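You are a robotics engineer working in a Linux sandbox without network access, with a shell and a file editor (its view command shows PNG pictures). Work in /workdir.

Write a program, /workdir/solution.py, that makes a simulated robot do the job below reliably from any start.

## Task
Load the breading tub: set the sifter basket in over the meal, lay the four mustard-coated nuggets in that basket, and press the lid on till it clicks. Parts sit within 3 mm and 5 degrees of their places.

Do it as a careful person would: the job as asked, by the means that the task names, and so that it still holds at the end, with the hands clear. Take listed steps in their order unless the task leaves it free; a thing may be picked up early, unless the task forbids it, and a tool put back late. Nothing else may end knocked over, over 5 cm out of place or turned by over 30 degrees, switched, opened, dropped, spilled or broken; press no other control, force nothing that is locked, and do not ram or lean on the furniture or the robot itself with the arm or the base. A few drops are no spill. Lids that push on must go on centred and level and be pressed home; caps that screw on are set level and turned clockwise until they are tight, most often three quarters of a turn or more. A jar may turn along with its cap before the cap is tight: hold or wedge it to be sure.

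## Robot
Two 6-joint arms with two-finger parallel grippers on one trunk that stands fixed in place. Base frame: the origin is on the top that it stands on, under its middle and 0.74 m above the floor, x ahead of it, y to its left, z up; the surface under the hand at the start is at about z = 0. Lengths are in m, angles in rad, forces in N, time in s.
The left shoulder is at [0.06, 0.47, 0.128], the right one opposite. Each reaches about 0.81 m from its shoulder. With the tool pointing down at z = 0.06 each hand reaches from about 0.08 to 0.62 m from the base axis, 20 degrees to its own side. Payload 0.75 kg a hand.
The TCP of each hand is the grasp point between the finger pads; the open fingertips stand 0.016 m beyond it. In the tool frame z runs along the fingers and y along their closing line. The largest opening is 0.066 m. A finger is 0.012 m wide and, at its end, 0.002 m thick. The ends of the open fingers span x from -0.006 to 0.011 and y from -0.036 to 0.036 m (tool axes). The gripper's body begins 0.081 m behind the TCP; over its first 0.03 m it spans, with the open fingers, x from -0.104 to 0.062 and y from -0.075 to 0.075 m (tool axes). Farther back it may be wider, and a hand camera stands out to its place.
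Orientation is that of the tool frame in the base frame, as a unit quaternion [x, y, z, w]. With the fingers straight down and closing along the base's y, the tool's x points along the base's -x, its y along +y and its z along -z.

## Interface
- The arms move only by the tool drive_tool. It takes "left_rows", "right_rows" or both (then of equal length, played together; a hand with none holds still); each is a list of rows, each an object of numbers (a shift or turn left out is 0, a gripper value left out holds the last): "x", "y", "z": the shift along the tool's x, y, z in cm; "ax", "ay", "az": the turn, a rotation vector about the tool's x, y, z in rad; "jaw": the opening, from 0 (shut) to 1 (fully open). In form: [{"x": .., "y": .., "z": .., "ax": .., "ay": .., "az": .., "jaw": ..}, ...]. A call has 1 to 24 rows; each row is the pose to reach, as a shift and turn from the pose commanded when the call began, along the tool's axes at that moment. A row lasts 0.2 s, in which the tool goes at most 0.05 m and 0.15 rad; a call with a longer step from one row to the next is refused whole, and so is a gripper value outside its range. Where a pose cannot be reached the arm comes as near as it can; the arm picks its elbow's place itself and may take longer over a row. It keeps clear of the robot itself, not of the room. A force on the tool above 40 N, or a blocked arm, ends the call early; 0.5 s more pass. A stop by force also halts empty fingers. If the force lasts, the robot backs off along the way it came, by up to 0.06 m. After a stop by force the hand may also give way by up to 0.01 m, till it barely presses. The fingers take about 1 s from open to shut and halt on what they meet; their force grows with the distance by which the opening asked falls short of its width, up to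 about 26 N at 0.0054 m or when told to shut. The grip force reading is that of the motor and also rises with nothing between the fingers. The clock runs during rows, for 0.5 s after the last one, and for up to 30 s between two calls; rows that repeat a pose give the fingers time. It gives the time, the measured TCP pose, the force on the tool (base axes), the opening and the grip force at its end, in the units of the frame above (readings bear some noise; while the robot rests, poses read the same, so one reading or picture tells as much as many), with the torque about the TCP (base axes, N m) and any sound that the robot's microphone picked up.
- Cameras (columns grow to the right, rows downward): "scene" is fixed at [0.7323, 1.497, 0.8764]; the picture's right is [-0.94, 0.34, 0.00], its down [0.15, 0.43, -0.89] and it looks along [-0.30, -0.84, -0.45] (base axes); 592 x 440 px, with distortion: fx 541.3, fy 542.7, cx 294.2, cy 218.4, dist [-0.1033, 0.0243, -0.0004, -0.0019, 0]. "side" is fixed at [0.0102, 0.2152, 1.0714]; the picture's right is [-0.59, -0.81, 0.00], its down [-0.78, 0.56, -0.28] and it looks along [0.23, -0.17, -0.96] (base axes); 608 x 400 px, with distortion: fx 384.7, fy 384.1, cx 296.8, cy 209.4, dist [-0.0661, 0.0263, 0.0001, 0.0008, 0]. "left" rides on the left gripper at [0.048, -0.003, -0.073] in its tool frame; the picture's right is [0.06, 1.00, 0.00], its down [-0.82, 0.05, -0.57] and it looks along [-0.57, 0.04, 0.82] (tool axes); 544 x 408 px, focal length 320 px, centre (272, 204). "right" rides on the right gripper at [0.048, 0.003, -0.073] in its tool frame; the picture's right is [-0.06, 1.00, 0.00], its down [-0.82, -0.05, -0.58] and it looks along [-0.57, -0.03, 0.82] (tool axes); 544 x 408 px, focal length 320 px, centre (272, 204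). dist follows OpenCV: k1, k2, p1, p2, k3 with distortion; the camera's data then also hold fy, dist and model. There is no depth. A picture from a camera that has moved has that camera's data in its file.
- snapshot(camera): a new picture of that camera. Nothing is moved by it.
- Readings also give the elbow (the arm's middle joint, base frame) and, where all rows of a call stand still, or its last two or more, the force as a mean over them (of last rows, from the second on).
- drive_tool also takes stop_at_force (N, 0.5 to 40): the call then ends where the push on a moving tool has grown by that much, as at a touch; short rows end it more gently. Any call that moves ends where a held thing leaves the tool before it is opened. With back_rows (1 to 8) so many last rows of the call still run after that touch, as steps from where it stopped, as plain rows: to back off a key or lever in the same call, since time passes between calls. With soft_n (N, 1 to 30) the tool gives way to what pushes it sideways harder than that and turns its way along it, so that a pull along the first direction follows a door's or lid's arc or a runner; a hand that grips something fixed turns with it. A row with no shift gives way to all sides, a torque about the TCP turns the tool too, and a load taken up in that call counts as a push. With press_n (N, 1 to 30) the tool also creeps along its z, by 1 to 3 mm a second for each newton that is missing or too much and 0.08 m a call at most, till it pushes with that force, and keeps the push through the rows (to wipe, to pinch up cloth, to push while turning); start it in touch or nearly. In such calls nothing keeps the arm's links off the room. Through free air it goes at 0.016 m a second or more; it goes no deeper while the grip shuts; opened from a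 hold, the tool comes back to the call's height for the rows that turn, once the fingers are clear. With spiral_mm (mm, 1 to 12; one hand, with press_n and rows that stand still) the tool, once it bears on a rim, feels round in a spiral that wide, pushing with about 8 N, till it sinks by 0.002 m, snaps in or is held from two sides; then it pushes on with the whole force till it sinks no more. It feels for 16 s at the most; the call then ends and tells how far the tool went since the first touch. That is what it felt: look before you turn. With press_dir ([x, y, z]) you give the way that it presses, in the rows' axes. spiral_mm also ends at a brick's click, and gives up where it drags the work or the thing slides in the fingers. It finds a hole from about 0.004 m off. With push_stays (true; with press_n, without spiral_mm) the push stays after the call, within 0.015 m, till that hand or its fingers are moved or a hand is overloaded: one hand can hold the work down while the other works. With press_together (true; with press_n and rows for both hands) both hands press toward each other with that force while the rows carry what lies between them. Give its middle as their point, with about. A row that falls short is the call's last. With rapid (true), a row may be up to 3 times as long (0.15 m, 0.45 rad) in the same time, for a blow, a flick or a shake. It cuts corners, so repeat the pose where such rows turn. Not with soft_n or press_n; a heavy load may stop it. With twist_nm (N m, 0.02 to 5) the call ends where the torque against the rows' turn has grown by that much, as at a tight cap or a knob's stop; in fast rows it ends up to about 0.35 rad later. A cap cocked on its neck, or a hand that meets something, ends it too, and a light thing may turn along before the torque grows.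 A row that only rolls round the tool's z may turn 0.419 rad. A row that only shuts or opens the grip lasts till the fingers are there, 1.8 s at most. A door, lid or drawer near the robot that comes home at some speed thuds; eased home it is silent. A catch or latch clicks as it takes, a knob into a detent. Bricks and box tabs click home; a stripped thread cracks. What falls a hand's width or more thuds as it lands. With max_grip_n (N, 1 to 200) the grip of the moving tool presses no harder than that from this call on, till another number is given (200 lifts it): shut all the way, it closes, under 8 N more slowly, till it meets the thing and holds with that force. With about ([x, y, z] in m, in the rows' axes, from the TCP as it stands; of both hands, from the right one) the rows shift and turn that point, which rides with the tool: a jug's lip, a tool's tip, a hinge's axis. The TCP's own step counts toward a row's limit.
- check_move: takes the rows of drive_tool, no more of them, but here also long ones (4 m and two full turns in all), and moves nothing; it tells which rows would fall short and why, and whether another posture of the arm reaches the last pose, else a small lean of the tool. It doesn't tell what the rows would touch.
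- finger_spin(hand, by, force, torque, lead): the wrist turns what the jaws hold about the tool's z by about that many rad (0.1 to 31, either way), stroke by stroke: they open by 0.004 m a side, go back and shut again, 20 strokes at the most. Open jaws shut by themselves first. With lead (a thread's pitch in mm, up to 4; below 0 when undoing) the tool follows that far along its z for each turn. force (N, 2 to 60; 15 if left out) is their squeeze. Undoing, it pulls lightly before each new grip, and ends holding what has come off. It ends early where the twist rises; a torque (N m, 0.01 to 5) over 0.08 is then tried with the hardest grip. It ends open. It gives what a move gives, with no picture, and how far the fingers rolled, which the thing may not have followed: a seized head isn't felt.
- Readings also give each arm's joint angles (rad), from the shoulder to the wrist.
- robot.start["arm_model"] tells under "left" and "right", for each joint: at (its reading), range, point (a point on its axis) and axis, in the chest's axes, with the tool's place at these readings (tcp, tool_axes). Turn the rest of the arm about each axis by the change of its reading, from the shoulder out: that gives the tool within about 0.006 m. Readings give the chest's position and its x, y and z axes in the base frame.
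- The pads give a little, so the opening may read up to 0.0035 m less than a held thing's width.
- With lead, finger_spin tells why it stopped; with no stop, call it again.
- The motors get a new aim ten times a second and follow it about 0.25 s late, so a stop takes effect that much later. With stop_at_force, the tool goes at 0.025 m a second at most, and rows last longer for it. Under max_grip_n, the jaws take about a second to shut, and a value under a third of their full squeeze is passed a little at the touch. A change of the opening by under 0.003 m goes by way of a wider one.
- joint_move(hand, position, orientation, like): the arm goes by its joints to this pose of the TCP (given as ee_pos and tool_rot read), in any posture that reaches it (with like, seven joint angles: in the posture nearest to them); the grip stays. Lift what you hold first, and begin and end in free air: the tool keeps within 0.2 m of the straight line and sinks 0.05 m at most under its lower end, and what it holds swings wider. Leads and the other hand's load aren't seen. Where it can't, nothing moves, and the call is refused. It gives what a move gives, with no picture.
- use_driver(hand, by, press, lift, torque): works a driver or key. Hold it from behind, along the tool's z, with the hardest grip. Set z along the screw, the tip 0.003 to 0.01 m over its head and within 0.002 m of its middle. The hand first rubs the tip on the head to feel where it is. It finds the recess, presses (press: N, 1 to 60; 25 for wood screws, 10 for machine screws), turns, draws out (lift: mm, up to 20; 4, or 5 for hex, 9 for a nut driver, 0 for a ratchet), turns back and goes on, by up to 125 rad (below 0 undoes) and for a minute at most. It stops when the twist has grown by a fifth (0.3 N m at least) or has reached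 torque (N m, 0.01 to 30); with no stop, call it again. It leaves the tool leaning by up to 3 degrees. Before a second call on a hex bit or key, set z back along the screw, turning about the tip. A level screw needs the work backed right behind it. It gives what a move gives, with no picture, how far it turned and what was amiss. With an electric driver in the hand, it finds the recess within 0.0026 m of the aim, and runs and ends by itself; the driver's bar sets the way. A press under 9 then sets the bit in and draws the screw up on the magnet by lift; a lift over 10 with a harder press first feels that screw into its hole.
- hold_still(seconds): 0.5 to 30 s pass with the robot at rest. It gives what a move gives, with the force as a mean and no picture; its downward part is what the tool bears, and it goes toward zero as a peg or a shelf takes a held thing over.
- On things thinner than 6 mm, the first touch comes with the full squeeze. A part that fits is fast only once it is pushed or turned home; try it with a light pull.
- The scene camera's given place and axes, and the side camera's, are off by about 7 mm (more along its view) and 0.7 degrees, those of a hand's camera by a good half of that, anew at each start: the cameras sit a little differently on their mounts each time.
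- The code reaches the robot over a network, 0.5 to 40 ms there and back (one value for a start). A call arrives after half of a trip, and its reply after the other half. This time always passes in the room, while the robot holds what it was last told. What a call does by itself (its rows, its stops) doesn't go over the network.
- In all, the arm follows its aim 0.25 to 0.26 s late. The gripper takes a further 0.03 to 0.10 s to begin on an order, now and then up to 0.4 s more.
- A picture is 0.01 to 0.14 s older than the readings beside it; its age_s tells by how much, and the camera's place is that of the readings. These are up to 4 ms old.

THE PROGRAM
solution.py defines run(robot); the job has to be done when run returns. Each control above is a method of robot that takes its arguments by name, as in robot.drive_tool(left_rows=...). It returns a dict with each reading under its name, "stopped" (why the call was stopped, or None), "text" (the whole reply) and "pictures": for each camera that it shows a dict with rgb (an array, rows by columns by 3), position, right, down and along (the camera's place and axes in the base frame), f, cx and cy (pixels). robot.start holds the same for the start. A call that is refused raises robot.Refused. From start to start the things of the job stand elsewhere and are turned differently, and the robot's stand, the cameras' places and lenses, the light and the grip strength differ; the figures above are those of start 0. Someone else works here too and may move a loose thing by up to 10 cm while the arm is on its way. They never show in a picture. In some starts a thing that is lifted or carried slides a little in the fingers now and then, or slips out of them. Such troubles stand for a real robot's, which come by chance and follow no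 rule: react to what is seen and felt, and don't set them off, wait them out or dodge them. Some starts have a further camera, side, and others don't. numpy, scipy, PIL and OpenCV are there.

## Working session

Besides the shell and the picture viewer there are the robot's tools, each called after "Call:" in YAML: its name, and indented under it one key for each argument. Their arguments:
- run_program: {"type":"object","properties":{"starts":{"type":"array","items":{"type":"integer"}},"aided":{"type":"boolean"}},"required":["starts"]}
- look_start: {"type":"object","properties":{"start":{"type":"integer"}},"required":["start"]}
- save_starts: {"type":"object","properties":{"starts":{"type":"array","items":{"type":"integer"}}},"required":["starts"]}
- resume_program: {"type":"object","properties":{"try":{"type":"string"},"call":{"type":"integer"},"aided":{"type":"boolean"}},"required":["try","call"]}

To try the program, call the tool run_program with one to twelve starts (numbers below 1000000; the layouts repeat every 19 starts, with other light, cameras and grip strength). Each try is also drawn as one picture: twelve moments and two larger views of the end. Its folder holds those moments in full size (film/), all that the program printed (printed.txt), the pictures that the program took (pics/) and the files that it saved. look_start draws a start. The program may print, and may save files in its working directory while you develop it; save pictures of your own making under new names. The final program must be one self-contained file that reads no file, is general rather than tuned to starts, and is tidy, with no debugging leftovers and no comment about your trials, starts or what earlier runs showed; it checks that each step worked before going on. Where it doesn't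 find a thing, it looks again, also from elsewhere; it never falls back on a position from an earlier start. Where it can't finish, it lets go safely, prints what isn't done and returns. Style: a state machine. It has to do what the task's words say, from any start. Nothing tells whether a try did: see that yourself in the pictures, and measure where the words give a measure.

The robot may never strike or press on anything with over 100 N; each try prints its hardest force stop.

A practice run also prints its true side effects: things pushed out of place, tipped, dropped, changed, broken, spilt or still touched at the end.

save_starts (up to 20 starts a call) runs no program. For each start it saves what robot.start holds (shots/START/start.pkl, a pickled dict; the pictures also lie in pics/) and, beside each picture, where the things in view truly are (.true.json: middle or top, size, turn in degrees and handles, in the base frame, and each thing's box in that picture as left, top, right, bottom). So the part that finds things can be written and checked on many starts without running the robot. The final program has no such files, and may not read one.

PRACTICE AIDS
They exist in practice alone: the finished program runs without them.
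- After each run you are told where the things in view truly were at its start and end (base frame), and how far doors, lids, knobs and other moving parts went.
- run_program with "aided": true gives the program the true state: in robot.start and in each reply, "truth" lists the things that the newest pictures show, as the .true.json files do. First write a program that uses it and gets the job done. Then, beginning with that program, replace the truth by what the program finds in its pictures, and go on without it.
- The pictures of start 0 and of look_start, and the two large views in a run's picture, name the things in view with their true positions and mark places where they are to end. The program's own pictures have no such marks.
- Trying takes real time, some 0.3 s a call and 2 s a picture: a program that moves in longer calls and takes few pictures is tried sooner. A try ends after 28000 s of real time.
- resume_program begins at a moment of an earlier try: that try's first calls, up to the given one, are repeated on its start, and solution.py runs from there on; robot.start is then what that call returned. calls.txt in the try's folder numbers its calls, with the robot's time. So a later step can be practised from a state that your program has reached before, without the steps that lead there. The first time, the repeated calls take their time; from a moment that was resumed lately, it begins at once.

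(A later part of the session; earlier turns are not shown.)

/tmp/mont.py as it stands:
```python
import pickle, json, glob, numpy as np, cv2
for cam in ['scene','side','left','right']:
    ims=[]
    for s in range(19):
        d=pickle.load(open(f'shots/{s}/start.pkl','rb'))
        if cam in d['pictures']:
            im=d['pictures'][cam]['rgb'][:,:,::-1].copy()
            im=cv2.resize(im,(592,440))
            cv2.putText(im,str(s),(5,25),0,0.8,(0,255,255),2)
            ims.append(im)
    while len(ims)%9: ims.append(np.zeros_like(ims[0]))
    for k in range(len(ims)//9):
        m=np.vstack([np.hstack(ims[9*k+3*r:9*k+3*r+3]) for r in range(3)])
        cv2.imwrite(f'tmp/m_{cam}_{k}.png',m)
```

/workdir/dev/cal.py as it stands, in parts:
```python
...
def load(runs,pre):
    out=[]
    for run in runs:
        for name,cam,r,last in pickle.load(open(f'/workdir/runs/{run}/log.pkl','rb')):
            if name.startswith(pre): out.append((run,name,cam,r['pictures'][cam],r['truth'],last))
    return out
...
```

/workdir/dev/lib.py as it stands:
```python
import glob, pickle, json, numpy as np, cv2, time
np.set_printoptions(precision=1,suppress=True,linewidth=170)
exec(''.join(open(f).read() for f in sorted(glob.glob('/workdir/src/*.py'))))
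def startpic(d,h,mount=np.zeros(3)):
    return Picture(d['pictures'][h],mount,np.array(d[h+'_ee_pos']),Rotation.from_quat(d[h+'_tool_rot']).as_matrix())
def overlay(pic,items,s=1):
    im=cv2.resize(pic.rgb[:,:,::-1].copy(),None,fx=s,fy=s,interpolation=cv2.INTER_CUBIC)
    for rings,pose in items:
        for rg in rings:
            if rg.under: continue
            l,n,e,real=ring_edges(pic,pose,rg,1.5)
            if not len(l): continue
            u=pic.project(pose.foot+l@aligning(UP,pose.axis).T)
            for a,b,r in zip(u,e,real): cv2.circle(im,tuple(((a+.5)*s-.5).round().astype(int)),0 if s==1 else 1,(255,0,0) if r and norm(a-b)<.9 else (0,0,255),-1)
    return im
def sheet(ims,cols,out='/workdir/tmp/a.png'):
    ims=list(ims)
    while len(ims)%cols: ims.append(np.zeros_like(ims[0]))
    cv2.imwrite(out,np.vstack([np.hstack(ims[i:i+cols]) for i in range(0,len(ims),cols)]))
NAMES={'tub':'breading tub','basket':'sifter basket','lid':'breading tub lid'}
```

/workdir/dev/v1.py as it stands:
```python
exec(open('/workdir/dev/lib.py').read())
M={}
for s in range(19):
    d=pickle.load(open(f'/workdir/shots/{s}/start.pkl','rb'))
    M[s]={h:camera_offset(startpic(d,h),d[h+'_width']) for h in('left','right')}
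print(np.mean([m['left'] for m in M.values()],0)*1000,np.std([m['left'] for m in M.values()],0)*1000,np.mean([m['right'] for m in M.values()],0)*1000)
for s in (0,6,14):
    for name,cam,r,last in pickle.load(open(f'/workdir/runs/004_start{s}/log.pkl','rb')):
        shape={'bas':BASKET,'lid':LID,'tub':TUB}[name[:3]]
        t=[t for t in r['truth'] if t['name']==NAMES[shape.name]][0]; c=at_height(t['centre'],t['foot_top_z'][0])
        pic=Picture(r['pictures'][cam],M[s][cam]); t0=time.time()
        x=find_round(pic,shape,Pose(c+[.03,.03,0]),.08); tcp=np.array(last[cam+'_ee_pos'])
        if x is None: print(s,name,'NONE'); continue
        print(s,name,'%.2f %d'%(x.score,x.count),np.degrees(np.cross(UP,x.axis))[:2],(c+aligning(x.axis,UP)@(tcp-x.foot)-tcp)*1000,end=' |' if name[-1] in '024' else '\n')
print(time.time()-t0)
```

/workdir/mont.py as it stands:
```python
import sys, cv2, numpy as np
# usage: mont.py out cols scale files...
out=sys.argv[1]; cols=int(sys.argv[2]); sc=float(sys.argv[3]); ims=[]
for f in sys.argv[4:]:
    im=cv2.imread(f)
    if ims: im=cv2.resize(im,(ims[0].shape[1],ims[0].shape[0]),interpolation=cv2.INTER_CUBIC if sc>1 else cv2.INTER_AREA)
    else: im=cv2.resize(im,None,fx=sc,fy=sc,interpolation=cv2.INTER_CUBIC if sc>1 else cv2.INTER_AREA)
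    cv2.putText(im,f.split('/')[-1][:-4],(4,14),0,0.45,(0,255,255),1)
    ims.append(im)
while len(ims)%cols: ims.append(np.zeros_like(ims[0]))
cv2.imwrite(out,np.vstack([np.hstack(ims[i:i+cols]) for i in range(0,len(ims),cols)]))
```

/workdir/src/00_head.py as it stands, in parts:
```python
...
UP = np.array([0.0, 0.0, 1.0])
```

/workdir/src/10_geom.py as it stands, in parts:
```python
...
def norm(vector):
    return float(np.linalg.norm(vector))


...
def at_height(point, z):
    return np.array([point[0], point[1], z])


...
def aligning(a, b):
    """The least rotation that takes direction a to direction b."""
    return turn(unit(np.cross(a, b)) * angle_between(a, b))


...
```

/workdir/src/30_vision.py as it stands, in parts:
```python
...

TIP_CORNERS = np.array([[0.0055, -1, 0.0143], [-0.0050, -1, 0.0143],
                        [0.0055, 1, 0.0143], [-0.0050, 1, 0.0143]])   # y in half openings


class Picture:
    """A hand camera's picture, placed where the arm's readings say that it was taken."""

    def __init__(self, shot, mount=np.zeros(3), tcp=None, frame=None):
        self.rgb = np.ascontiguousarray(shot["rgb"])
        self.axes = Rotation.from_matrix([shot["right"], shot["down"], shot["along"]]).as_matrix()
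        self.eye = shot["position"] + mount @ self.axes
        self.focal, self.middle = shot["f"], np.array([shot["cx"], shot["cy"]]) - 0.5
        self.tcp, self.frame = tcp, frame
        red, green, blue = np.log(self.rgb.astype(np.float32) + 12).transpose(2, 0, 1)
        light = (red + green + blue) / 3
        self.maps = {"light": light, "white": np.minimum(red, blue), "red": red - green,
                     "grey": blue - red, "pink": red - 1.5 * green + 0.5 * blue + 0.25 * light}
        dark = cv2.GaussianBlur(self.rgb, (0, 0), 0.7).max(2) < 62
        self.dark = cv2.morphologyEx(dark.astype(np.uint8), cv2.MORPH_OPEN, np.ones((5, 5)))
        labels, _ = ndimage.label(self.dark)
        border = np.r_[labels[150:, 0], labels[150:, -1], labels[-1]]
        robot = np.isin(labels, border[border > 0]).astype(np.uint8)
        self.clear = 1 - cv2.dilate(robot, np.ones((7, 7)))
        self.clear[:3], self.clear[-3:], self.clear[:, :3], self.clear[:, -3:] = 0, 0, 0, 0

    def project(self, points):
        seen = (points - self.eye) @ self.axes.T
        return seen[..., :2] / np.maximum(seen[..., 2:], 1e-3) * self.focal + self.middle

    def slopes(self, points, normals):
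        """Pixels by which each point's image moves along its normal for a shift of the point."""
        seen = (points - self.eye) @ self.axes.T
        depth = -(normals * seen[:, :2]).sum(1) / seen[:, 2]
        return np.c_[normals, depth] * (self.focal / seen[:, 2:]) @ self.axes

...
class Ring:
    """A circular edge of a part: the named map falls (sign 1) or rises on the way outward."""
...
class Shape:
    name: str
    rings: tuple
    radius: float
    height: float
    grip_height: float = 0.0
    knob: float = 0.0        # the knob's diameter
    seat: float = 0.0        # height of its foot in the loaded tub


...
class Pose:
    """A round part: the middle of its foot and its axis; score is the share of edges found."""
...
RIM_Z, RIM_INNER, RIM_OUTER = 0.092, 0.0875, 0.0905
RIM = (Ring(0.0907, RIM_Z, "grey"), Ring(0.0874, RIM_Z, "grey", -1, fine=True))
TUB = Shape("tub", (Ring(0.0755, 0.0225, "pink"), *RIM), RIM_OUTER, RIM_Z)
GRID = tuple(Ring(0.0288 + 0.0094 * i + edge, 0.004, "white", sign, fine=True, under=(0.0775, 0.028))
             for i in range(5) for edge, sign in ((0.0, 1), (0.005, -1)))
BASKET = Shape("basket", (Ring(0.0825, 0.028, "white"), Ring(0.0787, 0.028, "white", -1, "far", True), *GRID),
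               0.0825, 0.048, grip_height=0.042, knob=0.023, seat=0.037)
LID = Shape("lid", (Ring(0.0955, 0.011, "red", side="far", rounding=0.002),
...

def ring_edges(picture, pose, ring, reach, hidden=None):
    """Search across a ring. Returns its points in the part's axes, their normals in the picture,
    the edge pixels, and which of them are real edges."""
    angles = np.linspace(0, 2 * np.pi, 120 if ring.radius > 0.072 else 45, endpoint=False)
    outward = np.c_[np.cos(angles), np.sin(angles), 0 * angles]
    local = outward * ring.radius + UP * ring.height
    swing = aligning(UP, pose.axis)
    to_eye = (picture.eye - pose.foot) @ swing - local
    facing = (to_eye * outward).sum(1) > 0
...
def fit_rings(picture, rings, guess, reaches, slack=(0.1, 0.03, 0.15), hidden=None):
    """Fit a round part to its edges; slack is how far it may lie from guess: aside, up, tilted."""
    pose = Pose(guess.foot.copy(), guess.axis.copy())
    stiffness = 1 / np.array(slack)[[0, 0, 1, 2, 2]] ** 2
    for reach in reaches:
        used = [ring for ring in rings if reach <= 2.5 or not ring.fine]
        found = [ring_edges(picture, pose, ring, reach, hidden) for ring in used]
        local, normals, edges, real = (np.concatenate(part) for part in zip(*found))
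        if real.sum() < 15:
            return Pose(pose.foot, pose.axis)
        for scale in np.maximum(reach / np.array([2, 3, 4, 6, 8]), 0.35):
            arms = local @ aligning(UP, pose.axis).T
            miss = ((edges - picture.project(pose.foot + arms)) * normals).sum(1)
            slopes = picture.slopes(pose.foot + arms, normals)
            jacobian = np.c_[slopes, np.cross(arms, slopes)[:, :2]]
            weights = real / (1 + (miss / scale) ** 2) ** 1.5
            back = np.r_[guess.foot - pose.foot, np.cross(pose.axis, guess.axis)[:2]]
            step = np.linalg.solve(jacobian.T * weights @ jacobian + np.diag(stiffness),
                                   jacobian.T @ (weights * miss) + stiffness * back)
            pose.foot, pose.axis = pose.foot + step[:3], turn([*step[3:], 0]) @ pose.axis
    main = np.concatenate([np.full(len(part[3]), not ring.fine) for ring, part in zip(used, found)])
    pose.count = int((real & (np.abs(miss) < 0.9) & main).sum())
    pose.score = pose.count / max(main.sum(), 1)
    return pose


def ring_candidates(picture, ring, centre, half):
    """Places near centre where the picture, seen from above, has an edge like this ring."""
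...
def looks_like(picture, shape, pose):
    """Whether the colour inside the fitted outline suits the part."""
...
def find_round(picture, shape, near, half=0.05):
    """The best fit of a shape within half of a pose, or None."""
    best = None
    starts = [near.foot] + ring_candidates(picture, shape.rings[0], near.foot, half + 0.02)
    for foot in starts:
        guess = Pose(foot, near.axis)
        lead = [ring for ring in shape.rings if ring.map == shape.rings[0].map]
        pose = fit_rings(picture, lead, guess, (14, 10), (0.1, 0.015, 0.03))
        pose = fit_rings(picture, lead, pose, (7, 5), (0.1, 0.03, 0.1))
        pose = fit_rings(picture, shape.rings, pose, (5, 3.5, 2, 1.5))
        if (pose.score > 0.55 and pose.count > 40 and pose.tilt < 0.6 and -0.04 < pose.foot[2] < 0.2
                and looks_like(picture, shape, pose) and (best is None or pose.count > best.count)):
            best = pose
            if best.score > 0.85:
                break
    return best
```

View /workdir/tmp/a.png

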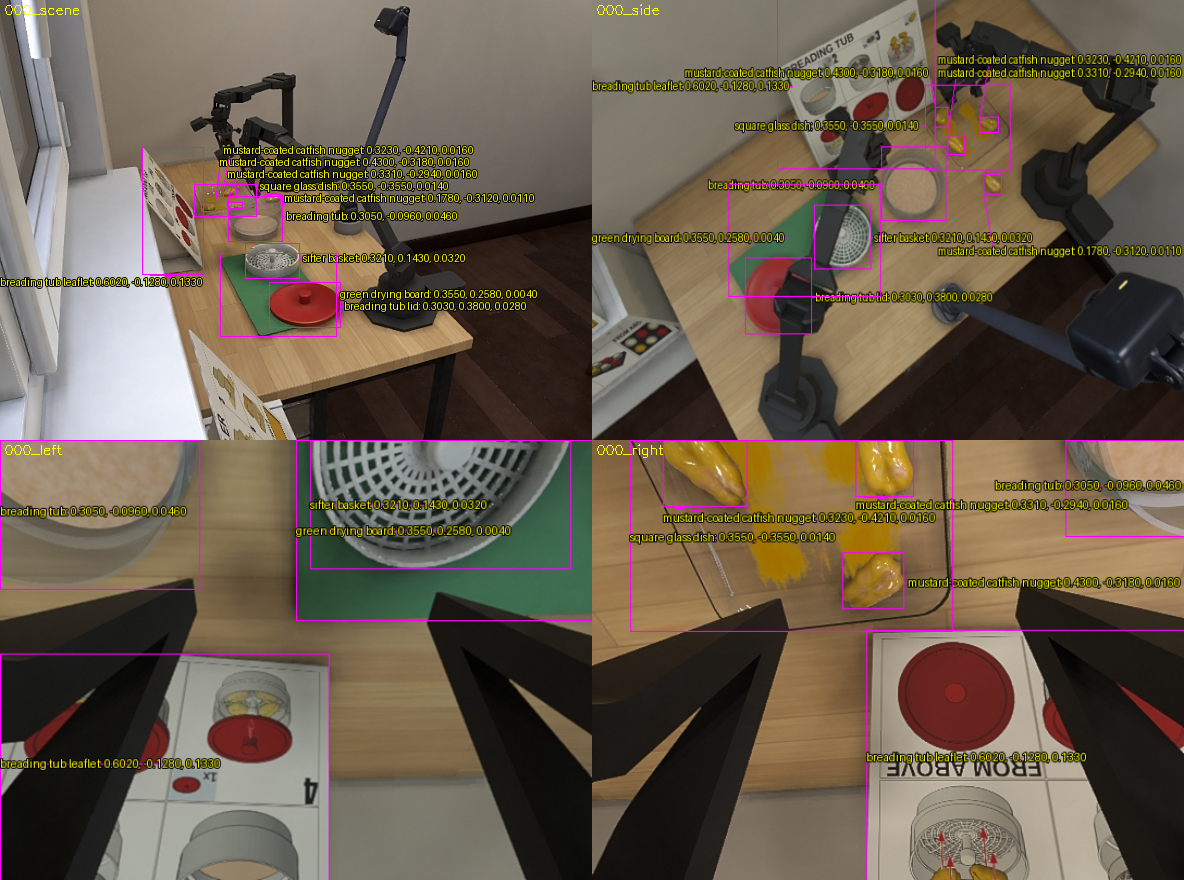

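```bash
cd /workdir; python mont.py tmp/a.png 3 1 runs/004_start6/x_bas3.png runs/004_start6/x_bas4.png runs/004_start6/x_bas1.png runs/004_start6/x_lid1.png runs/004_start6/x_lid3.png runs/004_start6/x_tub3.png; cat dev/cal.py
```

```text
import sys; sys.path.insert(0,'/workdir/dev')
import numpy as np, cv2, pickle
from scipy.optimize import least_squares, minimize
from scipy.spatial.transform import Rotation as Rot
from scipy.ndimage import map_coordinates, gaussian_filter
np.set_printoptions(precision=4,suppress=True,linewidth=160)
def camR(p): 
    M=np.array([p['right'],p['down'],p['along']],float); U,_,V=np.linalg.svd(M); return U@V
def proj(p,X):
    Y=(X-p['position'])@camR(p).T; return Y[...,:2]/Y[...,2:]*p['f']+[p['cx']-.5,p['cy']-.5]
def ringpts(x,r,z,a):
    R=Rot.from_rotvec([x[3],x[4],0]).as_matrix()
    return x[:3]+np.stack([r*np.cos(a),r*np.sin(a),np.full_like(a,z)],-1)@R.T
def feats(p):
    L=np.log(p['rgb'].astype(float)+12)
    return {'lum':L.mean(2),'pink':L[...,0]-1.5*L[...,1]+.5*L[...,2]+.25*L.mean(2),'grey':L[...,2]-L[...,0],'red':L[...,0]-L[...,1],'white':L.min(2),'ledge':L[...,2]-.5*L[...,0]}
def fingermask(p):
    g=cv2.GaussianBlur(p['rgb'].max(2),(0,0),1.5)<62
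    n,l=cv2.connectedComponents(g.astype('uint8')); keep=np.unique(np.r_[l[200:,0],l[200:,-1],l[-1]]); keep=keep[keep>0]
    return cv2.dilate(np.isin(l,keep).astype('uint8'),np.ones((9,9)))>0
def edges(p,F,mask,x,ring,L,N=120):
    r,z,f,sg=ring[:4]
    a=np.arange(N)*2*np.pi/N
    u=proj(p,ringpts(x,r,z,a)); t=proj(p,ringpts(x,r,z,a+.01))-u; t/=np.linalg.norm(t,axis=1)[:,None]
    n=np.c_[t[:,1],-t[:,0]]; n*=np.sign(((proj(p,ringpts(x,r*1.01,z,a))-u)*n).sum(1))[:,None]
    s=np.arange(-L-1,L+1.01,.5)
    G=u[:,None,None]+s[None,:,None,None]*n[:,None,None]+np.arange(-2,3)[None,None,:,None]*t[:,None,None]
    pr=map_coordinates(F[f],[G[...,1],G[...,0]],order=1,mode='nearest').mean(2)
    g=sg*(pr[:,:-2]-pr[:,2:]); g=gaussian_filter(g,(0,1)); s=s[1:-1]
    k=g[:,1:-1].argmax(1)+1; i=np.arange(N); y0,y1,y2=g[i,k-1],g[i,k],g[i,k+1]
    d=s[k]+.25*(y0-y2)/np.minimum(y0-2*y1+y2,-1e-9)
    e=u+d[:,None]*n; H,W=mask.shape
    ok=(e[:,0]>3)&(e[:,0]<W-4)&(e[:,1]>3)&(e[:,1]<H-4)&(y1>=y0)&(y1>=y2)&(y1>.01)
    ok&=~mask[np.clip(e[:,1],0,H-1).astype(int),np.clip(e[:,0],0,W-1).astype(int)]
    if len(ring)>4:
        v=p['position']-x[:3]; c=np.cos(a-np.arctan2(v[1],v[0])); ok&=ring[4](c)
    return a[ok],e[ok],n[ok]
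def resid(p,x,r,z,E):
    a,e,n=E; return ((proj(p,ringpts(x,r,z,a))-e)*n).sum(1)
def fit(p,F,mask,x,rings,Ls,prior=0.1):
    for L in Ls:
        Es=[edges(p,F,mask,x,rg,L) for rg in rings]
        f=lambda x: np.concatenate([resid(p,x,rg[0],rg[1],E) for rg,E in zip(rings,Es)]+[x[3:]/prior])
        x=least_squares(f,x,loss='cauchy',f_scale=max(.4,L/8)).x
    return x,Es
def load(runs,pre):
    out=[]
    for run in runs:
        for name,cam,r,last in pickle.load(open(f'/workdir/runs/{run}/log.pkl','rb')):
            if name.startswith(pre): out.append((run,name,cam,r['pictures'][cam],r['truth'],last))
    return out
def coarse(p,F,mask,x,ring):
    G=gaussian_filter(F[ring[2]],2); a=np.arange(90)*2*np.pi/90; best=(-9,x)
    for dx in np.arange(-.04,.041,.004):
        for dy in np.arange(-.04,.041,.004):
            y=x+[dx,dy,0,0,0]; u=proj(p,ringpts(y,ring[0]*.94,ring[1],a)); v=proj(p,ringpts(y,ring[0]*1.06,ring[1],a))
            d=ring[3]*(map_coordinates(G,u.T[::-1],order=0,mode='nearest')-map_coordinates(G,v.T[::-1],order=0,mode='nearest'))
            d*=map_coordinates(~mask,v.T[::-1],order=0,mode='constant')
            s=np.clip(d,-.1,.1).sum()
            if s>best[0]: best=(s,y)
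    return best[1]
def draw(p,x,rings,Es=None,s=2):
    im=cv2.resize(p['rgb'][:,:,::-1].copy(),None,fx=s,fy=s,interpolation=cv2.INTER_CUBIC)
    for rg in rings:
        for u in proj(p,ringpts(x,rg[0],rg[1],np.arange(60)*np.pi/30)):
            cv2.circle(im,tuple(((u+.5)*s-.5).round().astype(int)),1,(255,0,0),-1)
    return im
def bundle(D,xs,rings,free,Ls=(3,2,2,1.5)):
    rings=[list(r) for r in rings]
    for L in Ls:
        Es=[[edges(d['p'],d['F'],d['m'],x,rg,L) for rg in rings] for d,x in zip(D,xs)]
        def unpack(v):
            rr=[list(r) for r in rings]
            for k,(i,j) in enumerate(free): rr[i][j]=v[k]
            return rr,v[len(free):].reshape(-1,5)
        def f(v):
            rr,X=unpack(v)
            return np.concatenate([resid(d['p'],x,rg[0],rg[1],E) for d,x,EE in zip(D,X,Es) for rg,E in zip(rr,EE)])
        v=least_squares(f,np.r_[[rings[i][j] for i,j in free],np.ravel(xs)],loss='cauchy',f_scale=.4,max_nfev=15,x_scale='jac').x
        rings,xs=unpack(v)
        print(L,[(round(r[0],4),round(r[1],4)) for r in rings],np.median(np.abs(f(v))))
    return rings,xs
def report(d,x,c):
    # rotation that makes the fitted axis upright, and the implied error of the TCP
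    p=d['p']; R=Rot.from_rotvec([x[3],x[4],0]).as_matrix(); tcp=np.array(d['last'][d['cam']+'_ee_pos'])
    print(d['run'],d['name'],'tilt',np.round(np.degrees(x[3:]),1),'tcp err',np.round((c+R.T@(tcp-x[:3])-tcp)*1000,1),'q',d['last'][d['cam']+'_joint angles'])
def ringmap(D,xs,rs,zs,sel=None,signed=None):
    a=np.arange(72)*2*np.pi/72; M=np.zeros((len(zs),len(rs)))
    for d,x in zip(D,xs):
        p=d['p']; G=gaussian_filter(np.log(p['rgb'].astype(np.float32)+12).mean(2),.5); gy,gx=np.gradient(G); gx=gx*~d['m']; gy=gy*~d['m']
        R=Rot.from_rotvec([x[3],x[4],0]).as_matrix(); v=p['position']-x[:3]; c=np.cos(a-np.arctan2(v[1],v[0])); aa=a if sel is None else a[sel(c)]
        def P(aa): return proj(p,x[:3]+np.stack(np.broadcast_arrays(rs[None,:,None]*np.cos(aa),rs[None,:,None]*np.sin(aa),zs[:,None,None]),-1)@R.T)
        U=P(aa); t=P(aa+.01)-U; t/=np.linalg.norm(t,axis=-1,keepdims=True)
        val=map_coordinates(gx,[U[...,1],U[...,0]],order=1)*t[...,1]-map_coordinates(gy,[U[...,1],U[...,0]],order=1)*t[...,0]
        M+=np.minimum(np.abs(val),signed or .15).mean(-1)
    from scipy.ndimage import maximum_filter
    for i,j in zip(*np.nonzero((M==maximum_filter(M,(9,7)))&(M>M.min()+.35*(M.max()-M.min())))): print('(r %.4f z %.4f %.2f)'%(rs[j],zs[i],M[i,j]),end=' ')
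    print()
    return cv2.applyColorMap(((M-M.min())/(M.max()-M.min())*255).astype('uint8'),cv2.COLORMAP_JET)[::-1]
```

View /workdir/tmp/a.png

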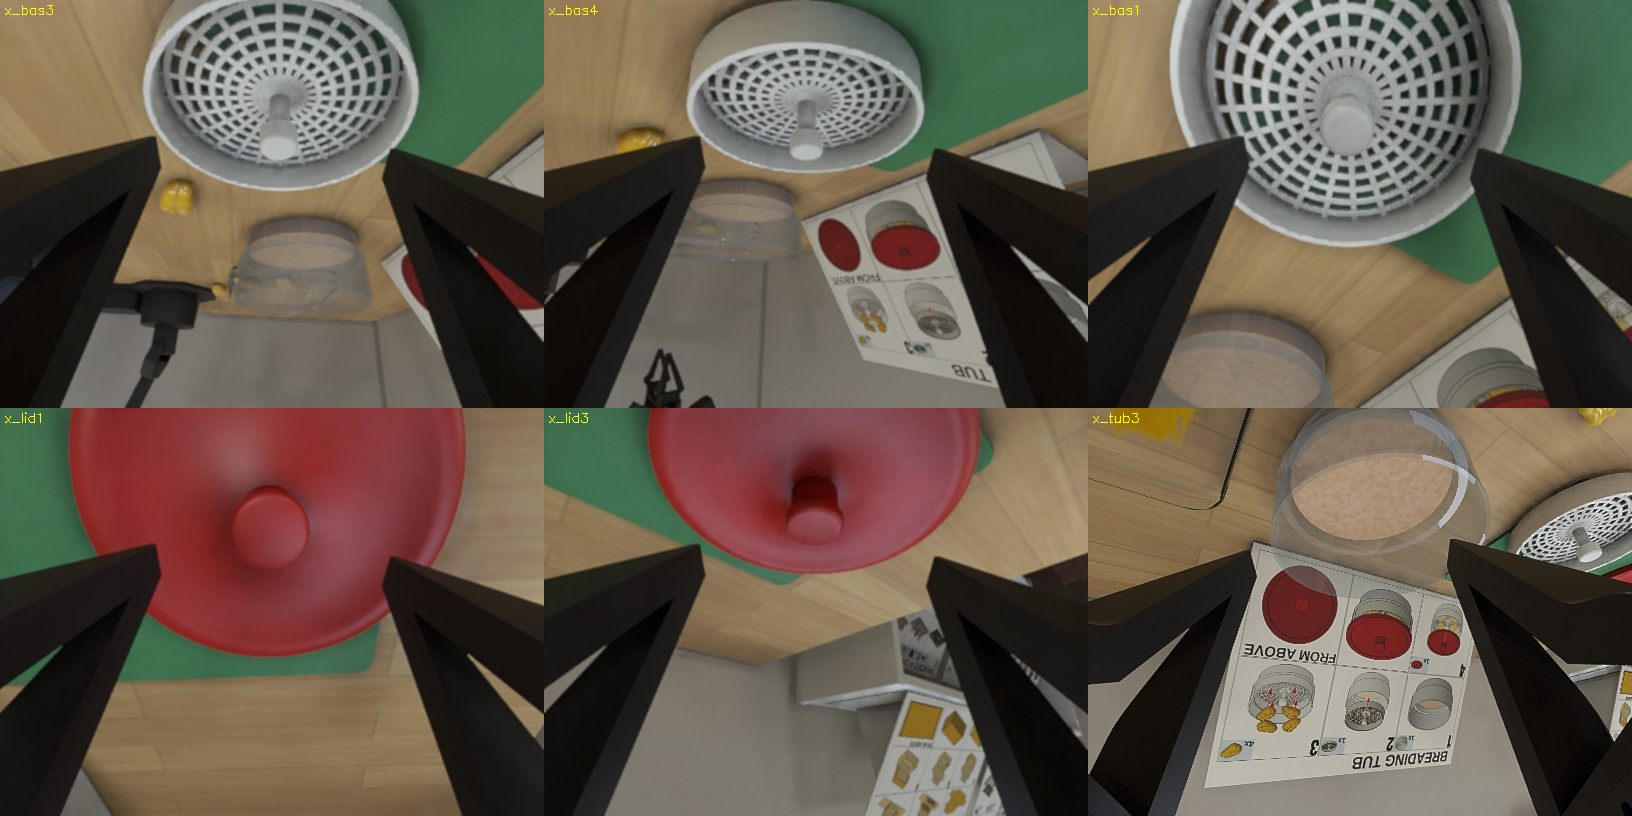

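```bash
cd /workdir; python - <<'E'
import re
s=open('src/30_vision.py').read()
s=s.replace("""TIP_CORNERS = np.array([[0.0055, -1, 0.0143], [-0.0050, -1, 0.0143],
                        [0.0055, 1, 0.0143], [-0.0050, 1, 0.0143]])   # y in half openings""",
"""TIP_CORNERS = np.array([[0.0075, -1, 0.0155], [-0.0022, -1, 0.0155],
                        [0.0075, 1, 0.0155], [-0.0022, 1, 0.0155]])   # y in half openings""")
s=s.replace("""BASKET = Shape("basket", (Ring(0.0825, 0.028, "white"), Ring(0.0787, 0.028, "white", -1, "far", True), *GRID),
""","""BASKET = Shape("basket", (Ring(0.0825, 0.028, "white", side="far"), Ring(0.0820, 0.001, "white", side="near"),
                          Ring(0.0787, 0.028, "white", -1, fine=True), *GRID),
""")
open('src/30_vision.py','w').write(s)
E
python dev/v1.py
cat > dev/c1.py <<'E'
exec(open('/workdir/dev/lib.py').read())
import sys
def ringcal(data,ring,trusted=None):
    """data: (pic,pose). least squares for the ring's radius and height"""
    from dataclasses import replace
    for reach in (4,3,2,2):
        A=[];b=[]
        for pic,pose in data:
            l,n,e,real=ring_edges(pic,pose,ring,reach)
            if not real.any(): continue
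            S=aligning(UP,pose.axis); P=pose.foot+l@S.T; m=((e-pic.project(P))*n).sum(1); sl=pic.slopes(P,n)
            o=l*[1,1,0]; o/=np.linalg.norm(o,axis=1)[:,None]
            A.append(np.c_[(sl*(o@S.T)).sum(1),sl@pose.axis][real]); b.append(m[real])
        A=np.vstack(A); b=np.concatenate(b); x=np.zeros(2)
        for k in range(8):
            w=1/(1+((b-A@x)/.5)**2); x=np.linalg.solve(A.T*w@A+np.eye(2)*1e5,A.T@(w*b))
        ring=replace(ring,radius=ring.radius+x[0],height=ring.height+x[1])
    print('%.4f %.4f'%(ring.radius,ring.height),ring.map,ring.sign,ring.side,len(b),'med %.2f'%np.median(np.abs(b-A@x)))
    return ring
if __name__=='__main__':
    D=[]
    for s in (0,6,14):
        for name,cam,r,last in pickle.load(open(f'/workdir/runs/004_start{s}/log.pkl','rb')):
            if name[:3]!='bas': continue
            t=[t for t in r['truth'] if t['name']==NAMES['basket']][0]; c=at_height(t['centre'],t['foot_top_z'][0])
            pic=Picture(r['pictures'][cam]); x=find_round(pic,BASKET,Pose(c),.05)
            if x: D.append((pic,x))
    for rg in BASKET.rings+(Ring(.0825,.028,'white',1,'near'),Ring(.0787,.028,'white',-1,'near'),Ring(.0787,.028,'white',-1,'far'),Ring(.0115,.048,'white',1,'far')): ringcal(D,rg)
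    sheet([overlay(p,[(BASKET.rings,x)]) for p,x in D[:9]],3)
E
python dev/c1.py
```

```text
[-1.5 -0.3  1.3] [2.9 2.  3.6] [-0.2  0.1 -0.5]
0 bas0 1.00 88 [-1.7  3. ] [ 1.3 -7.6  0.8] |0 bas1 1.00 63 [-1.5  2.7] [ 2.  -7.1  0.5]
0 bas2 1.00 77 [-1.4  2.8] [ -0.2 -13.5   3.6] |0 bas3 0.58 53 [ 0.3 -0.4] [ 4.5 20.4  2.5]
0 bas4 0.60 49 [-0.6  0.9] [ 14.4 -19.9   0.1] |0 bas5 1.00 84 [-3.   2.6] [  2.  -11.7  -2.2]
0 lid0 1.00 86 [-2.4  2.7] [-2.4  2.7  7.4] |0 lid1 1.00 61 [-2.5  2.4] [0.3 1.  6.1]
0 lid2 0.80 63 [-6.6  2.7] [-18.5   0.7  12.5] |0 lid3 1.00 81 [-1.1  2.8] [  3.6 -17.7  11. ]
0 tub0 1.00 206 [0.8 2. ] [ 1.5 -4.3 -3. ] |0 tub1 0.98 165 [1.3 2.9] [-3.  -2.  -2.7]
0 tub2 0.93 153 [0.8 0. ] [ 6.3 -4.3 -3.6] |0 tub3 0.79 161 [-1.8  0.1] [ 4.5 -7.1 -1.3]
0 tub4 0.75 153 [-1.1 -1.4] [ 7.8 -6.4 -2.2] |0 tub5 0.90 141 [-0.2  0.3] [ 2.1 -5.3 -2.5]
6 bas0 1.00 106 [-2.1 -0.7] [3.3 3.  0.4] |6 bas1 1.00 67 [-1.7 -1. ] [4.  5.2 0.6]
6 bas2 1.00 81 [-2.2  0.2] [ 2.6  3.2 -0.9] |6 bas3 0.61 66 [2.1 0.7] [-7.8 30.8 -2.7]
6 bas4 0.64 77 [0.9 2.9] [-20.   30.1  -9.9] |6 bas5 0.99 97 [ 0.  -1.6] [6.1 9.8 1.1]
6 lid0 0.97 99 [ 0.2 -1.6] [-1.3  4.7  5.7] |6 lid1 1.00 61 [-0.4 -1.6] [-1.   2.3  4.3]
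6 lid2 1.00 79 [-0.1 -0.9] [-4.3  0.3  2. ] |6 lid3 1.00 82 [-2.1 -0.5] [ 4.  -0.2  4.9]
6 tub0 1.00 231 [ 0.1 -2. ] [ 4.3 -7.6  1. ] |6 tub1 1.00 201 [ 0.4 -1.6] [ 2.7 -6.5  2.7]
6 tub2 0.90 199 [-0.4 -3.3] [ 7.7 -4.9  0.2] |6 tub3 0.87 189 [-0.8 -3.3] [ 10.9 -14.3  -2.9]
6 tub4 0.80 187 [-1.2 -4.2] [11.7 -9.7 -3.1] |6 tub5 0.84 149 [-0.5 -3.1] [ 6.  -8.  -0.9]
14 bas0 1.00 91 [-0.5  3.3] [ 0.5 -5.1  3.1] |14 bas1 1.00 62 [-0.4  3.2] [-0.1 -4.3  1.8]
14 bas2 1.00 78 [-0.  3.] [-2.2 -9.1  3. ] |14 bas3 0.92 73 [-1.8  2.9] [-1.6  1.3  0.1]
14 bas4 0.88 76 [-0.3  3.6] [-5.7 -6.9  5.5] |14 bas5 1.00 81 [-0.2  3.8] [-1.2 -4.1 -2.2]
14 lid0 1.00 86 [-1.9  3.6] [-3.8  1.2  4.9] |14 lid1 1.00 60 [-2.   3.4] [-2.9  0.4  5.2]
14 lid2 1.00 79 [-2.7  2.1] [-5.1  6.1  3.1] |14 lid3 1.00 83 [-0.5  2.9] [  0.1 -13.1   6.2]
14 tub0 1.00 229 [2.6 1.1] [ 4.  -2.7 -1.4] |14 tub1 1.00 200 [2.5 1.1] [ 3.6 -3.5  0.6]
14 tub2 0.88 202 [2.6 0.9] [ 1.6 -2.5 -3.3] |14 tub3 0.88 179 [2.5 1.8] [ 6.9 -1.2 -0.3]
14 tub4 0.81 184 [2.7 1.2] [ 3.  -0.4 -3. ] |14 tub5 0.88 151 [2.7 1.3] [ 3.4 -2.6 -2.1]
0.1758136749267578
0.0825 0.0281 white 1 far 1388 med 0.09
0.0826 0.0017 white 1 near 91 med 0.15
0.0784 0.0277 white -1 all 1608 med 0.29
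0.0289 0.0039 white 1 all 662 med 0.28
0.0336 0.0039 white -1 all 671 med 0.34
0.0383 0.0040 white 1 all 683 med 0.25
0.0430 0.0038 white -1 all 662 med 0.30
0.0478 0.0040 white 1 all 679 med 0.22
0.0524 0.0037 white -1 all 648 med 0.30
0.0572 0.0041 white 1 all 642 med 0.20
0.0618 0.0036 white -1 all 587 med 0.31
0.0667 0.0041 white 1 all 597 med 0.20
0.0712 0.0036 white -1 all 526 med 0.41
0.0825 0.0278 white 1 near 176 med 0.41
0.0782 0.0276 white -1 near 194 med 0.40
0.0786 0.0274 white -1 far 1418 med 0.24
0.0116 0.0472 white 1 far 337 med 0.38
```

```bash
cd /workdir; cat > dev/v2.py <<'E'
exec(open('/workdir/dev/lib.py').read())
ims=[]
for s in (0,6):
    for name,cam,r,last in pickle.load(open(f'/workdir/runs/004_start{s}/log.pkl','rb')):
        if name not in('bas3','bas4'): continue
        t=[t for t in r['truth'] if t['name']==NAMES['basket']][0]; c=at_height(t['centre'],t['foot_top_z'][0])
        pic=Picture(r['pictures'][cam]); x=find_round(pic,BASKET,Pose(c+[.03,.03,0]),.08)
        print([(np.array(p)-c)*1000 for p in ring_candidates(pic,BASKET.rings[0],c+[.03,.03,0],.1)])
        ims.append(overlay(pic,[(BASKET.rings,x)]))
        w=pic.maps['white']; w=cv2.morphologyEx(w,cv2.MORPH_CLOSE,np.ones((13,13)))
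        ims.append(cv2.cvtColor(np.clip((w-3)*100,0,255).astype('uint8'),cv2.COLOR_GRAY2BGR))
        w=cv2.morphologyEx(np.minimum(pic.maps['grey'],-pic.maps['red']*-1),cv2.MORPH_CLOSE,np.ones((13,13)))
        ims.append(cv2.cvtColor(np.clip((w+1)*200,0,255).astype('uint8'),cv2.COLOR_GRAY2BGR))
sheet(ims,3)
E
python dev/v2.py
```

```text
[array([  1.5, -16.5,   0. ]), array([ 28.5, -64.5,   0. ]), array([ 10.5, -67.5,   0. ])]
[array([-10.5,  25.5,   0. ]), array([19.5, -1.5,  0. ]), array([-52.5,  -1.5,   0. ])]
[array([  4.5, -25.5,   0. ]), array([ 67.5, -55.5,   0. ]), array([ 40.5, -64.5,   0. ])]Traceback (most recent call last):
  File "/workdir/dev/v2.py", line 9, in <module>
    ims.append(overlay(pic,[(BASKET.rings,x)]))
               ~~~~~~~^^^^^^^^^^^^^^^^^^^^^^^^
  File "<string>", line 11, in overlay
  File "<string>", line 406, in ring_edges
AttributeError: 'NoneType' object has no attribute 'axis'
```

View /workdir/tmp/a.png

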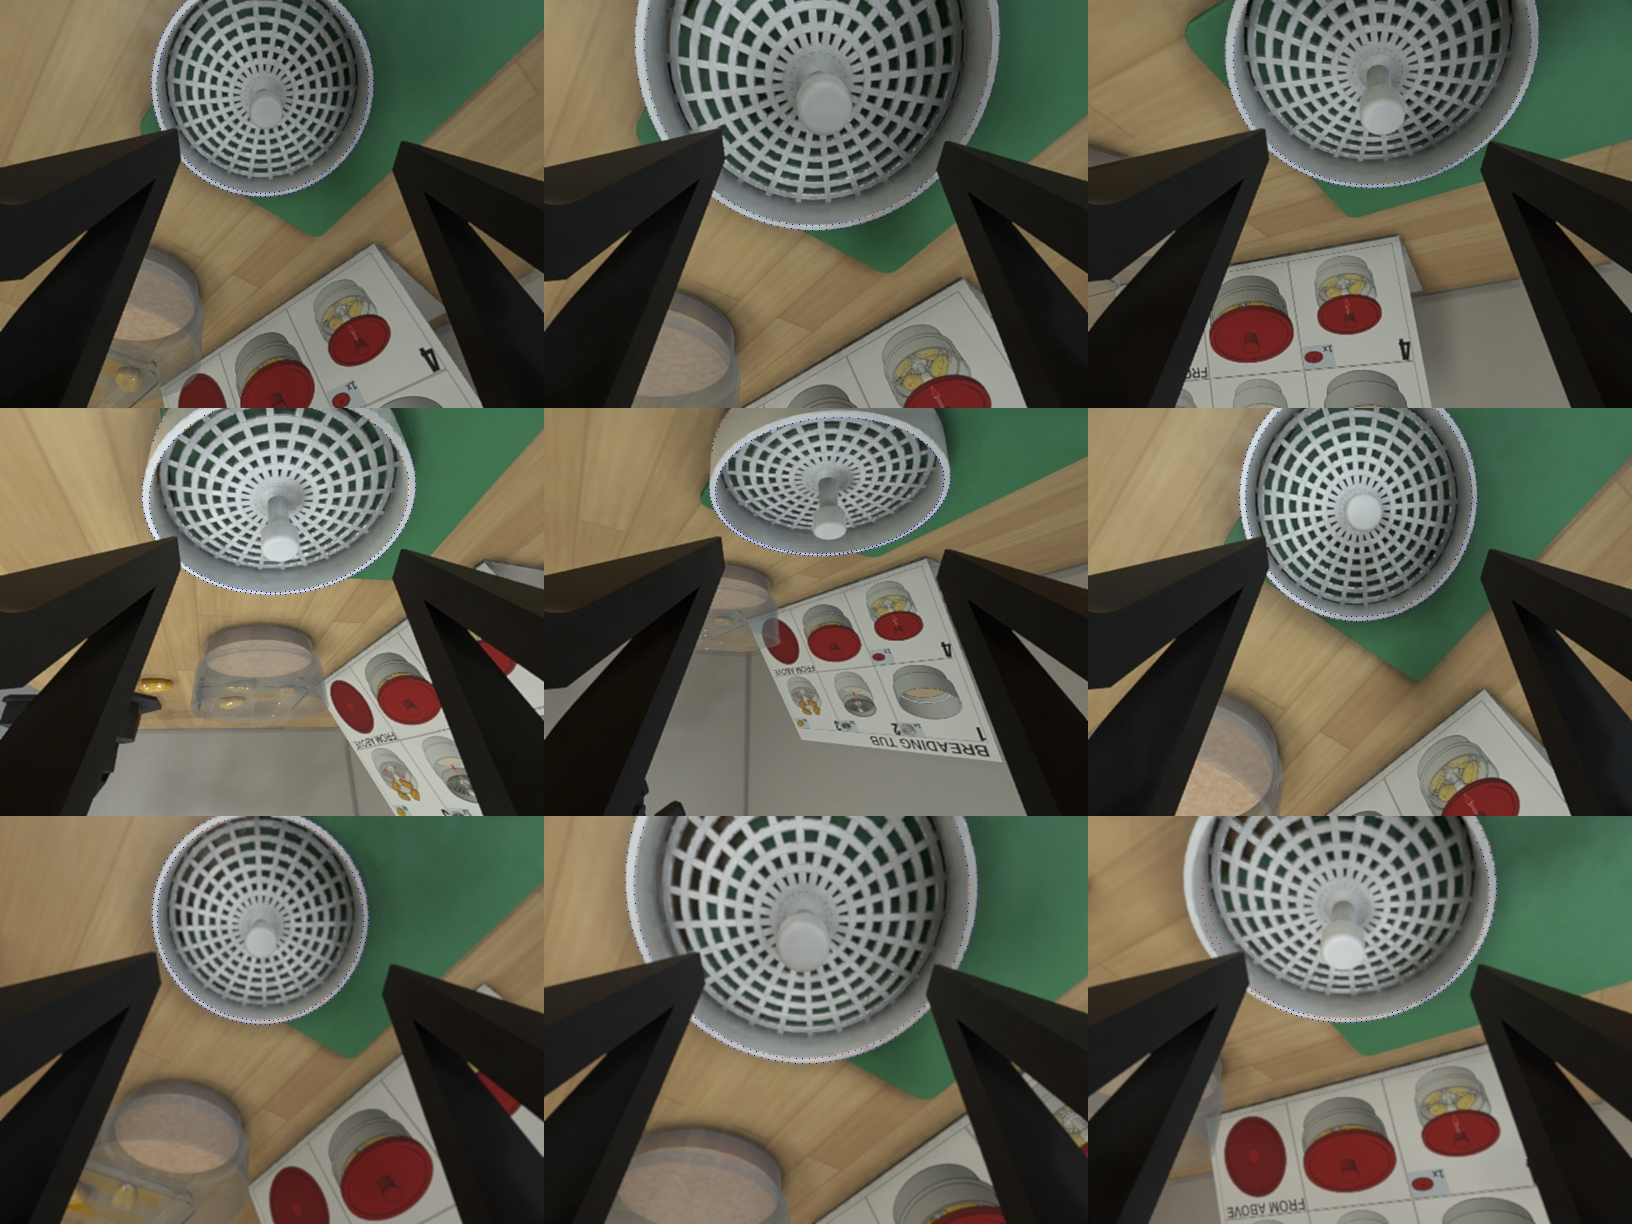

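```bash
cd /workdir; python - <<'E'
s=open('src/30_vision.py').read()
s=s.replace("""        dark = cv2.GaussianBlur(self.rgb""","""        plain = self.maps["white"] - 0.7 * (np.abs(red - green) + np.abs(green - blue))
        self.maps["solid"] = cv2.morphologyEx(plain, cv2.MORPH_CLOSE, disc(9))
        dark = cv2.GaussianBlur(self.rgb""")
s=s.replace("""class Picture:""","""def disc(radius):
    return cv2.getStructuringElement(cv2.MORPH_ELLIPSE, (2 * radius + 1,) * 2)


class Picture:""")
s=s.replace("""    name: str
    rings: tuple
""","""    name: str
    outline: tuple           # rings that lead a rough guess to the part
    rings: tuple
""")
s=s.replace("""TUB = Shape("tub", (Ring(0.0755, 0.0225, "pink"), *RIM), RIM_OUTER, RIM_Z)""",
"""MEAL = Ring(0.0755, 0.0225, "pink")
TUB = Shape("tub", (MEAL,), (MEAL, *RIM), RIM_OUTER, RIM_Z)""")
a=s.index('GRID = tuple'); b=s.index('def ring_edges')
s=s[:a]+'''GRID = tuple(Ring(0.0289 + 0.00943 * i + edge, 0.0039, "white", sign, fine=True, under=(0.0775, 0.028))
             for i in range(5) for edge, sign in ((0.0, 1), (0.0046, -1)))
BASKET = Shape("basket", (Ring(0.0825, 0.028, "solid", side="far"), Ring(0.0825, 0.001, "solid", side="near")),
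               (Ring(0.0825, 0.028, "white", side="far"), Ring(0.0825, 0.0015, "white", side="near"),
                Ring(0.0785, 0.0277, "white", -1), *GRID),
               0.0825, 0.048, grip_height=0.042, knob=0.023, seat=0.037)
LID_EDGE = (Ring(0.0955, 0.011, "red", side="far", rounding=0.002), Ring(0.0975, 0.0, "red", side="near"))
LID = Shape("lid", LID_EDGE, LID_EDGE, 0.0975, 0.04, grip_height=0.034, knob=0.036, seat=0.083)


'''+s[b:]
s=s.replace("""    main = np.concatenate([np.full(len(part[3]), not ring.fine) for ring, part in zip(used, found)])
    pose.count = int((real & (np.abs(miss) < 0.9) & main).sum())
    pose.score = pose.count / max(main.sum(), 1)
""","""    pose.count = int((real & (np.abs(miss) < 0.9)).sum())
    pose.score = pose.count / len(real)
""")
s=s.replace("""ring_candidates(picture, shape.rings[0], near.foot""","""ring_candidates(picture, shape.outline[0], near.foot""")
s=s.replace("""        lead = [ring for ring in shape.rings if ring.map == shape.rings[0].map]
        pose = fit_rings(picture, lead, guess, (14, 10), (0.1, 0.015, 0.03))
        pose = fit_rings(picture, lead, pose, (7, 5), (0.1, 0.03, 0.1))
        pose = fit_rings(picture, shape.rings, pose, (5, 3.5, 2, 1.5))""","""        pose = fit_rings(picture, shape.outline, guess, (20, 14, 10), (0.1, 0.015, 0.03))
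        pose = fit_rings(picture, shape.outline, pose, (7, 5), (0.1, 0.03, 0.05))
        pose = fit_rings(picture, shape.rings, pose, (5, 3.5, 2.5, 2, 1.5))""")
open('src/30_vision.py','w').write(s)
E
python dev/v1.py; python dev/v2.py
```

```text
[-1.5 -0.3  1.3] [2.9 2.  3.6] [-0.2  0.1 -0.5]
0 bas0 0.95 588 [-2.  3.] [ 1.4 -8.8  0.9] |0 bas1 0.80 384 [-1.7  2.7] [ 2.  -7.4  0.4]
0 bas2 0.83 439 [-1.4  2.9] [ -0.3 -13.5   3.3] |0 bas3 NONE
0 bas4 0.89 540 [-1.9  3.8] [ -8.1 -14.4   4.6] |0 bas5 0.91 560 [-2.   2.6] [ 1.9 -8.4 -1.9]
0 lid0 1.00 86 [-2.4  2.7] [-2.4  2.6  7.4] |0 lid1 1.00 61 [-2.4  2.4] [0.3 1.1 6.1]
0 lid2 1.00 77 [-4.   1.1] [-6.4  4.9  3.9] |0 lid3 1.00 81 [-1.1  2.8] [  3.7 -17.7  11. ]
0 tub0 0.91 272 [0.8 2. ] [ 1.5 -4.3 -3. ] |0 tub1 0.91 221 [1.3 2.9] [-3.  -2.  -2.7]
0 tub2 0.91 224 [0.9 0. ] [ 6.3 -4.3 -3.6] |0 tub3 0.68 212 [-1.8  0.1] [ 4.5 -7.1 -1.3]
0 tub4 0.59 187 [-1.1 -1.4] [ 7.8 -6.4 -2.2] |0 tub5 0.81 191 [-0.2  0.3] [ 2.1 -5.3 -2.6]
6 bas0 0.91 606 [-1.9 -0.2] [ 1.6  3.8 -0.2] |6 bas1 0.78 416 [-1.8 -0.7] [3.3 5.  0.7]
6 bas2 0.79 448 [-2.2  0. ] [ 3.2  3.1 -0.7] |6 bas3 0.86 537 [-1.4 -0.1] [-2.9  2.4 -2.9]
6 bas4 0.85 525 [-2.4  0.6] [-0.4  1.3 -4.3] |6 bas5 0.91 595 [-0.8 -0.9] [4.1 7.  1.3]
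6 lid0 0.97 99 [ 0.1 -1.6] [-1.3  4.6  5.7] |6 lid1 1.00 61 [-0.4 -1.6] [-1.   2.3  4.3]
6 lid2 1.00 79 [-0.1 -0.9] [-4.4  0.3  2. ] |6 lid3 1.00 82 [-2.1 -0.5] [ 4.  -0.2  4.9]
6 tub0 0.87 297 [ 0.1 -2. ] [ 4.3 -7.6  1. ] |6 tub1 0.94 268 [ 0.4 -1.6] [ 2.7 -6.5  2.7]
6 tub2 0.85 280 [-0.4 -3.3] [ 7.7 -4.9  0.2] |6 tub3 0.71 233 [-0.8 -3.3] [ 10.9 -14.3  -2.9]
6 tub4 0.66 228 [-1.2 -4.2] [11.7 -9.7 -3.1] |6 tub5 0.74 197 [-0.5 -3.1] [ 6.  -8.  -0.9]
14 bas0 0.95 582 [-0.6  3.3] [ 0.4 -5.5  2.8] |14 bas1 0.80 379 [-0.4  3.2] [-0.1 -4.2  1.8]
14 bas2 0.81 437 [0.  3.1] [-2.2 -9.   2.9] |14 bas3 0.83 495 [-1.9  3. ] [-1.7  1.  -0. ]
14 bas4 0.88 527 [-0.2  3.6] [-5.6 -7.   5.2] |14 bas5 0.94 555 [-0.2  3.7] [-0.8 -4.1 -2.4]
14 lid0 1.00 86 [-2.   3.6] [-3.8  1.2  4.9] |14 lid1 1.00 60 [-2.   3.4] [-2.9  0.4  5.2]
14 lid2 1.00 79 [-2.7  2.1] [-5.1  6.1  3.1] |14 lid3 1.00 83 [-0.5  2.9] [  0.1 -13.1   6.2]
14 tub0 0.91 307 [2.6 1.1] [ 4.  -2.7 -1.4] |14 tub1 1.00 285 [2.5 1.1] [ 3.6 -3.5  0.6]
14 tub2 0.80 272 [2.6 0.9] [ 1.6 -2.5 -3.3] |14 tub3 0.75 234 [2.5 1.8] [ 6.9 -1.2 -0.3]
14 tub4 0.68 231 [2.7 1.2] [ 3.  -0.4 -3. ] |14 tub5 0.80 207 [2.7 1.3] [ 3.4 -2.6 -2.1]
0.45444774627685547
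[array([  1.5, -16.5,   0. ]), array([ 28.5, -64.5,   0. ]), array([ 10.5, -67.5,   0. ])]Traceback (most recent call last):
  File "/workdir/dev/v2.py", line 9, in <module>
    ims.append(overlay(pic,[(BASKET.rings,x)]))
               ~~~~~~~^^^^^^^^^^^^^^^^^^^^^^^^
  File "<string>", line 11, in overlay
  File "<string>", line 414, in ring_edges
AttributeError: 'NoneType' object has no attribute 'axis'
```

```bash
cd /workdir; cat > dev/v2.py <<'E'
exec(open('/workdir/dev/lib.py').read())
ims=[]
for s in (0,):
    for name,cam,r,last in pickle.load(open(f'/workdir/runs/004_start{s}/log.pkl','rb')):
        if name not in('bas3',): continue
        t=[t for t in r['truth'] if t['name']==NAMES['basket']][0]; c=at_height(t['centre'],t['foot_top_z'][0])
        pic=Picture(r['pictures'][cam]); shape=BASKET
        pose=Pose(ring_candidates(pic,BASKET.outline[0],c+[.03,.03,0],.1)[0])
        ims.append(overlay(pic,[(BASKET.rings,pose)]))
        for rings,re,sl in ((shape.outline,(20,14,10),(0.1, 0.015, 0.03)),(shape.outline,(7,5),(0.1, 0.03, 0.05)),(shape.rings,(5,3.5),(.1,.03,.15)),(shape.rings,(2.5,2,1.5),(.1,.03,.15))):
            pose=fit_rings(pic,rings,pose,re,sl); print((pose.foot-c)*1000,np.degrees(pose.axis),pose.score*100,looks_like(pic,shape,pose))
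            ims.append(overlay(pic,[(BASKET.rings,pose)]))
        w=pic.maps['solid']
        ims.append(cv2.cvtColor(np.clip((w-3)*100,0,255).astype('uint8'),cv2.COLOR_GRAY2BGR))
sheet(ims,3)
E
python dev/v2.py
```

```text
[  0.7 -18.7  -3.2] [-1.1 -1.  57.3] 55.91397849462365 True
[  0.5 -18.8  -3.3] [-1.  -1.  57.3] 55.91397849462365 True
[  0.8 -17.4  -2.4] [-0.8 -1.7 57.3] 49.75609756097561 True
[  0.5 -17.5  -2.2] [-0.5 -1.8 57.3] 27.580645161290324 True
```

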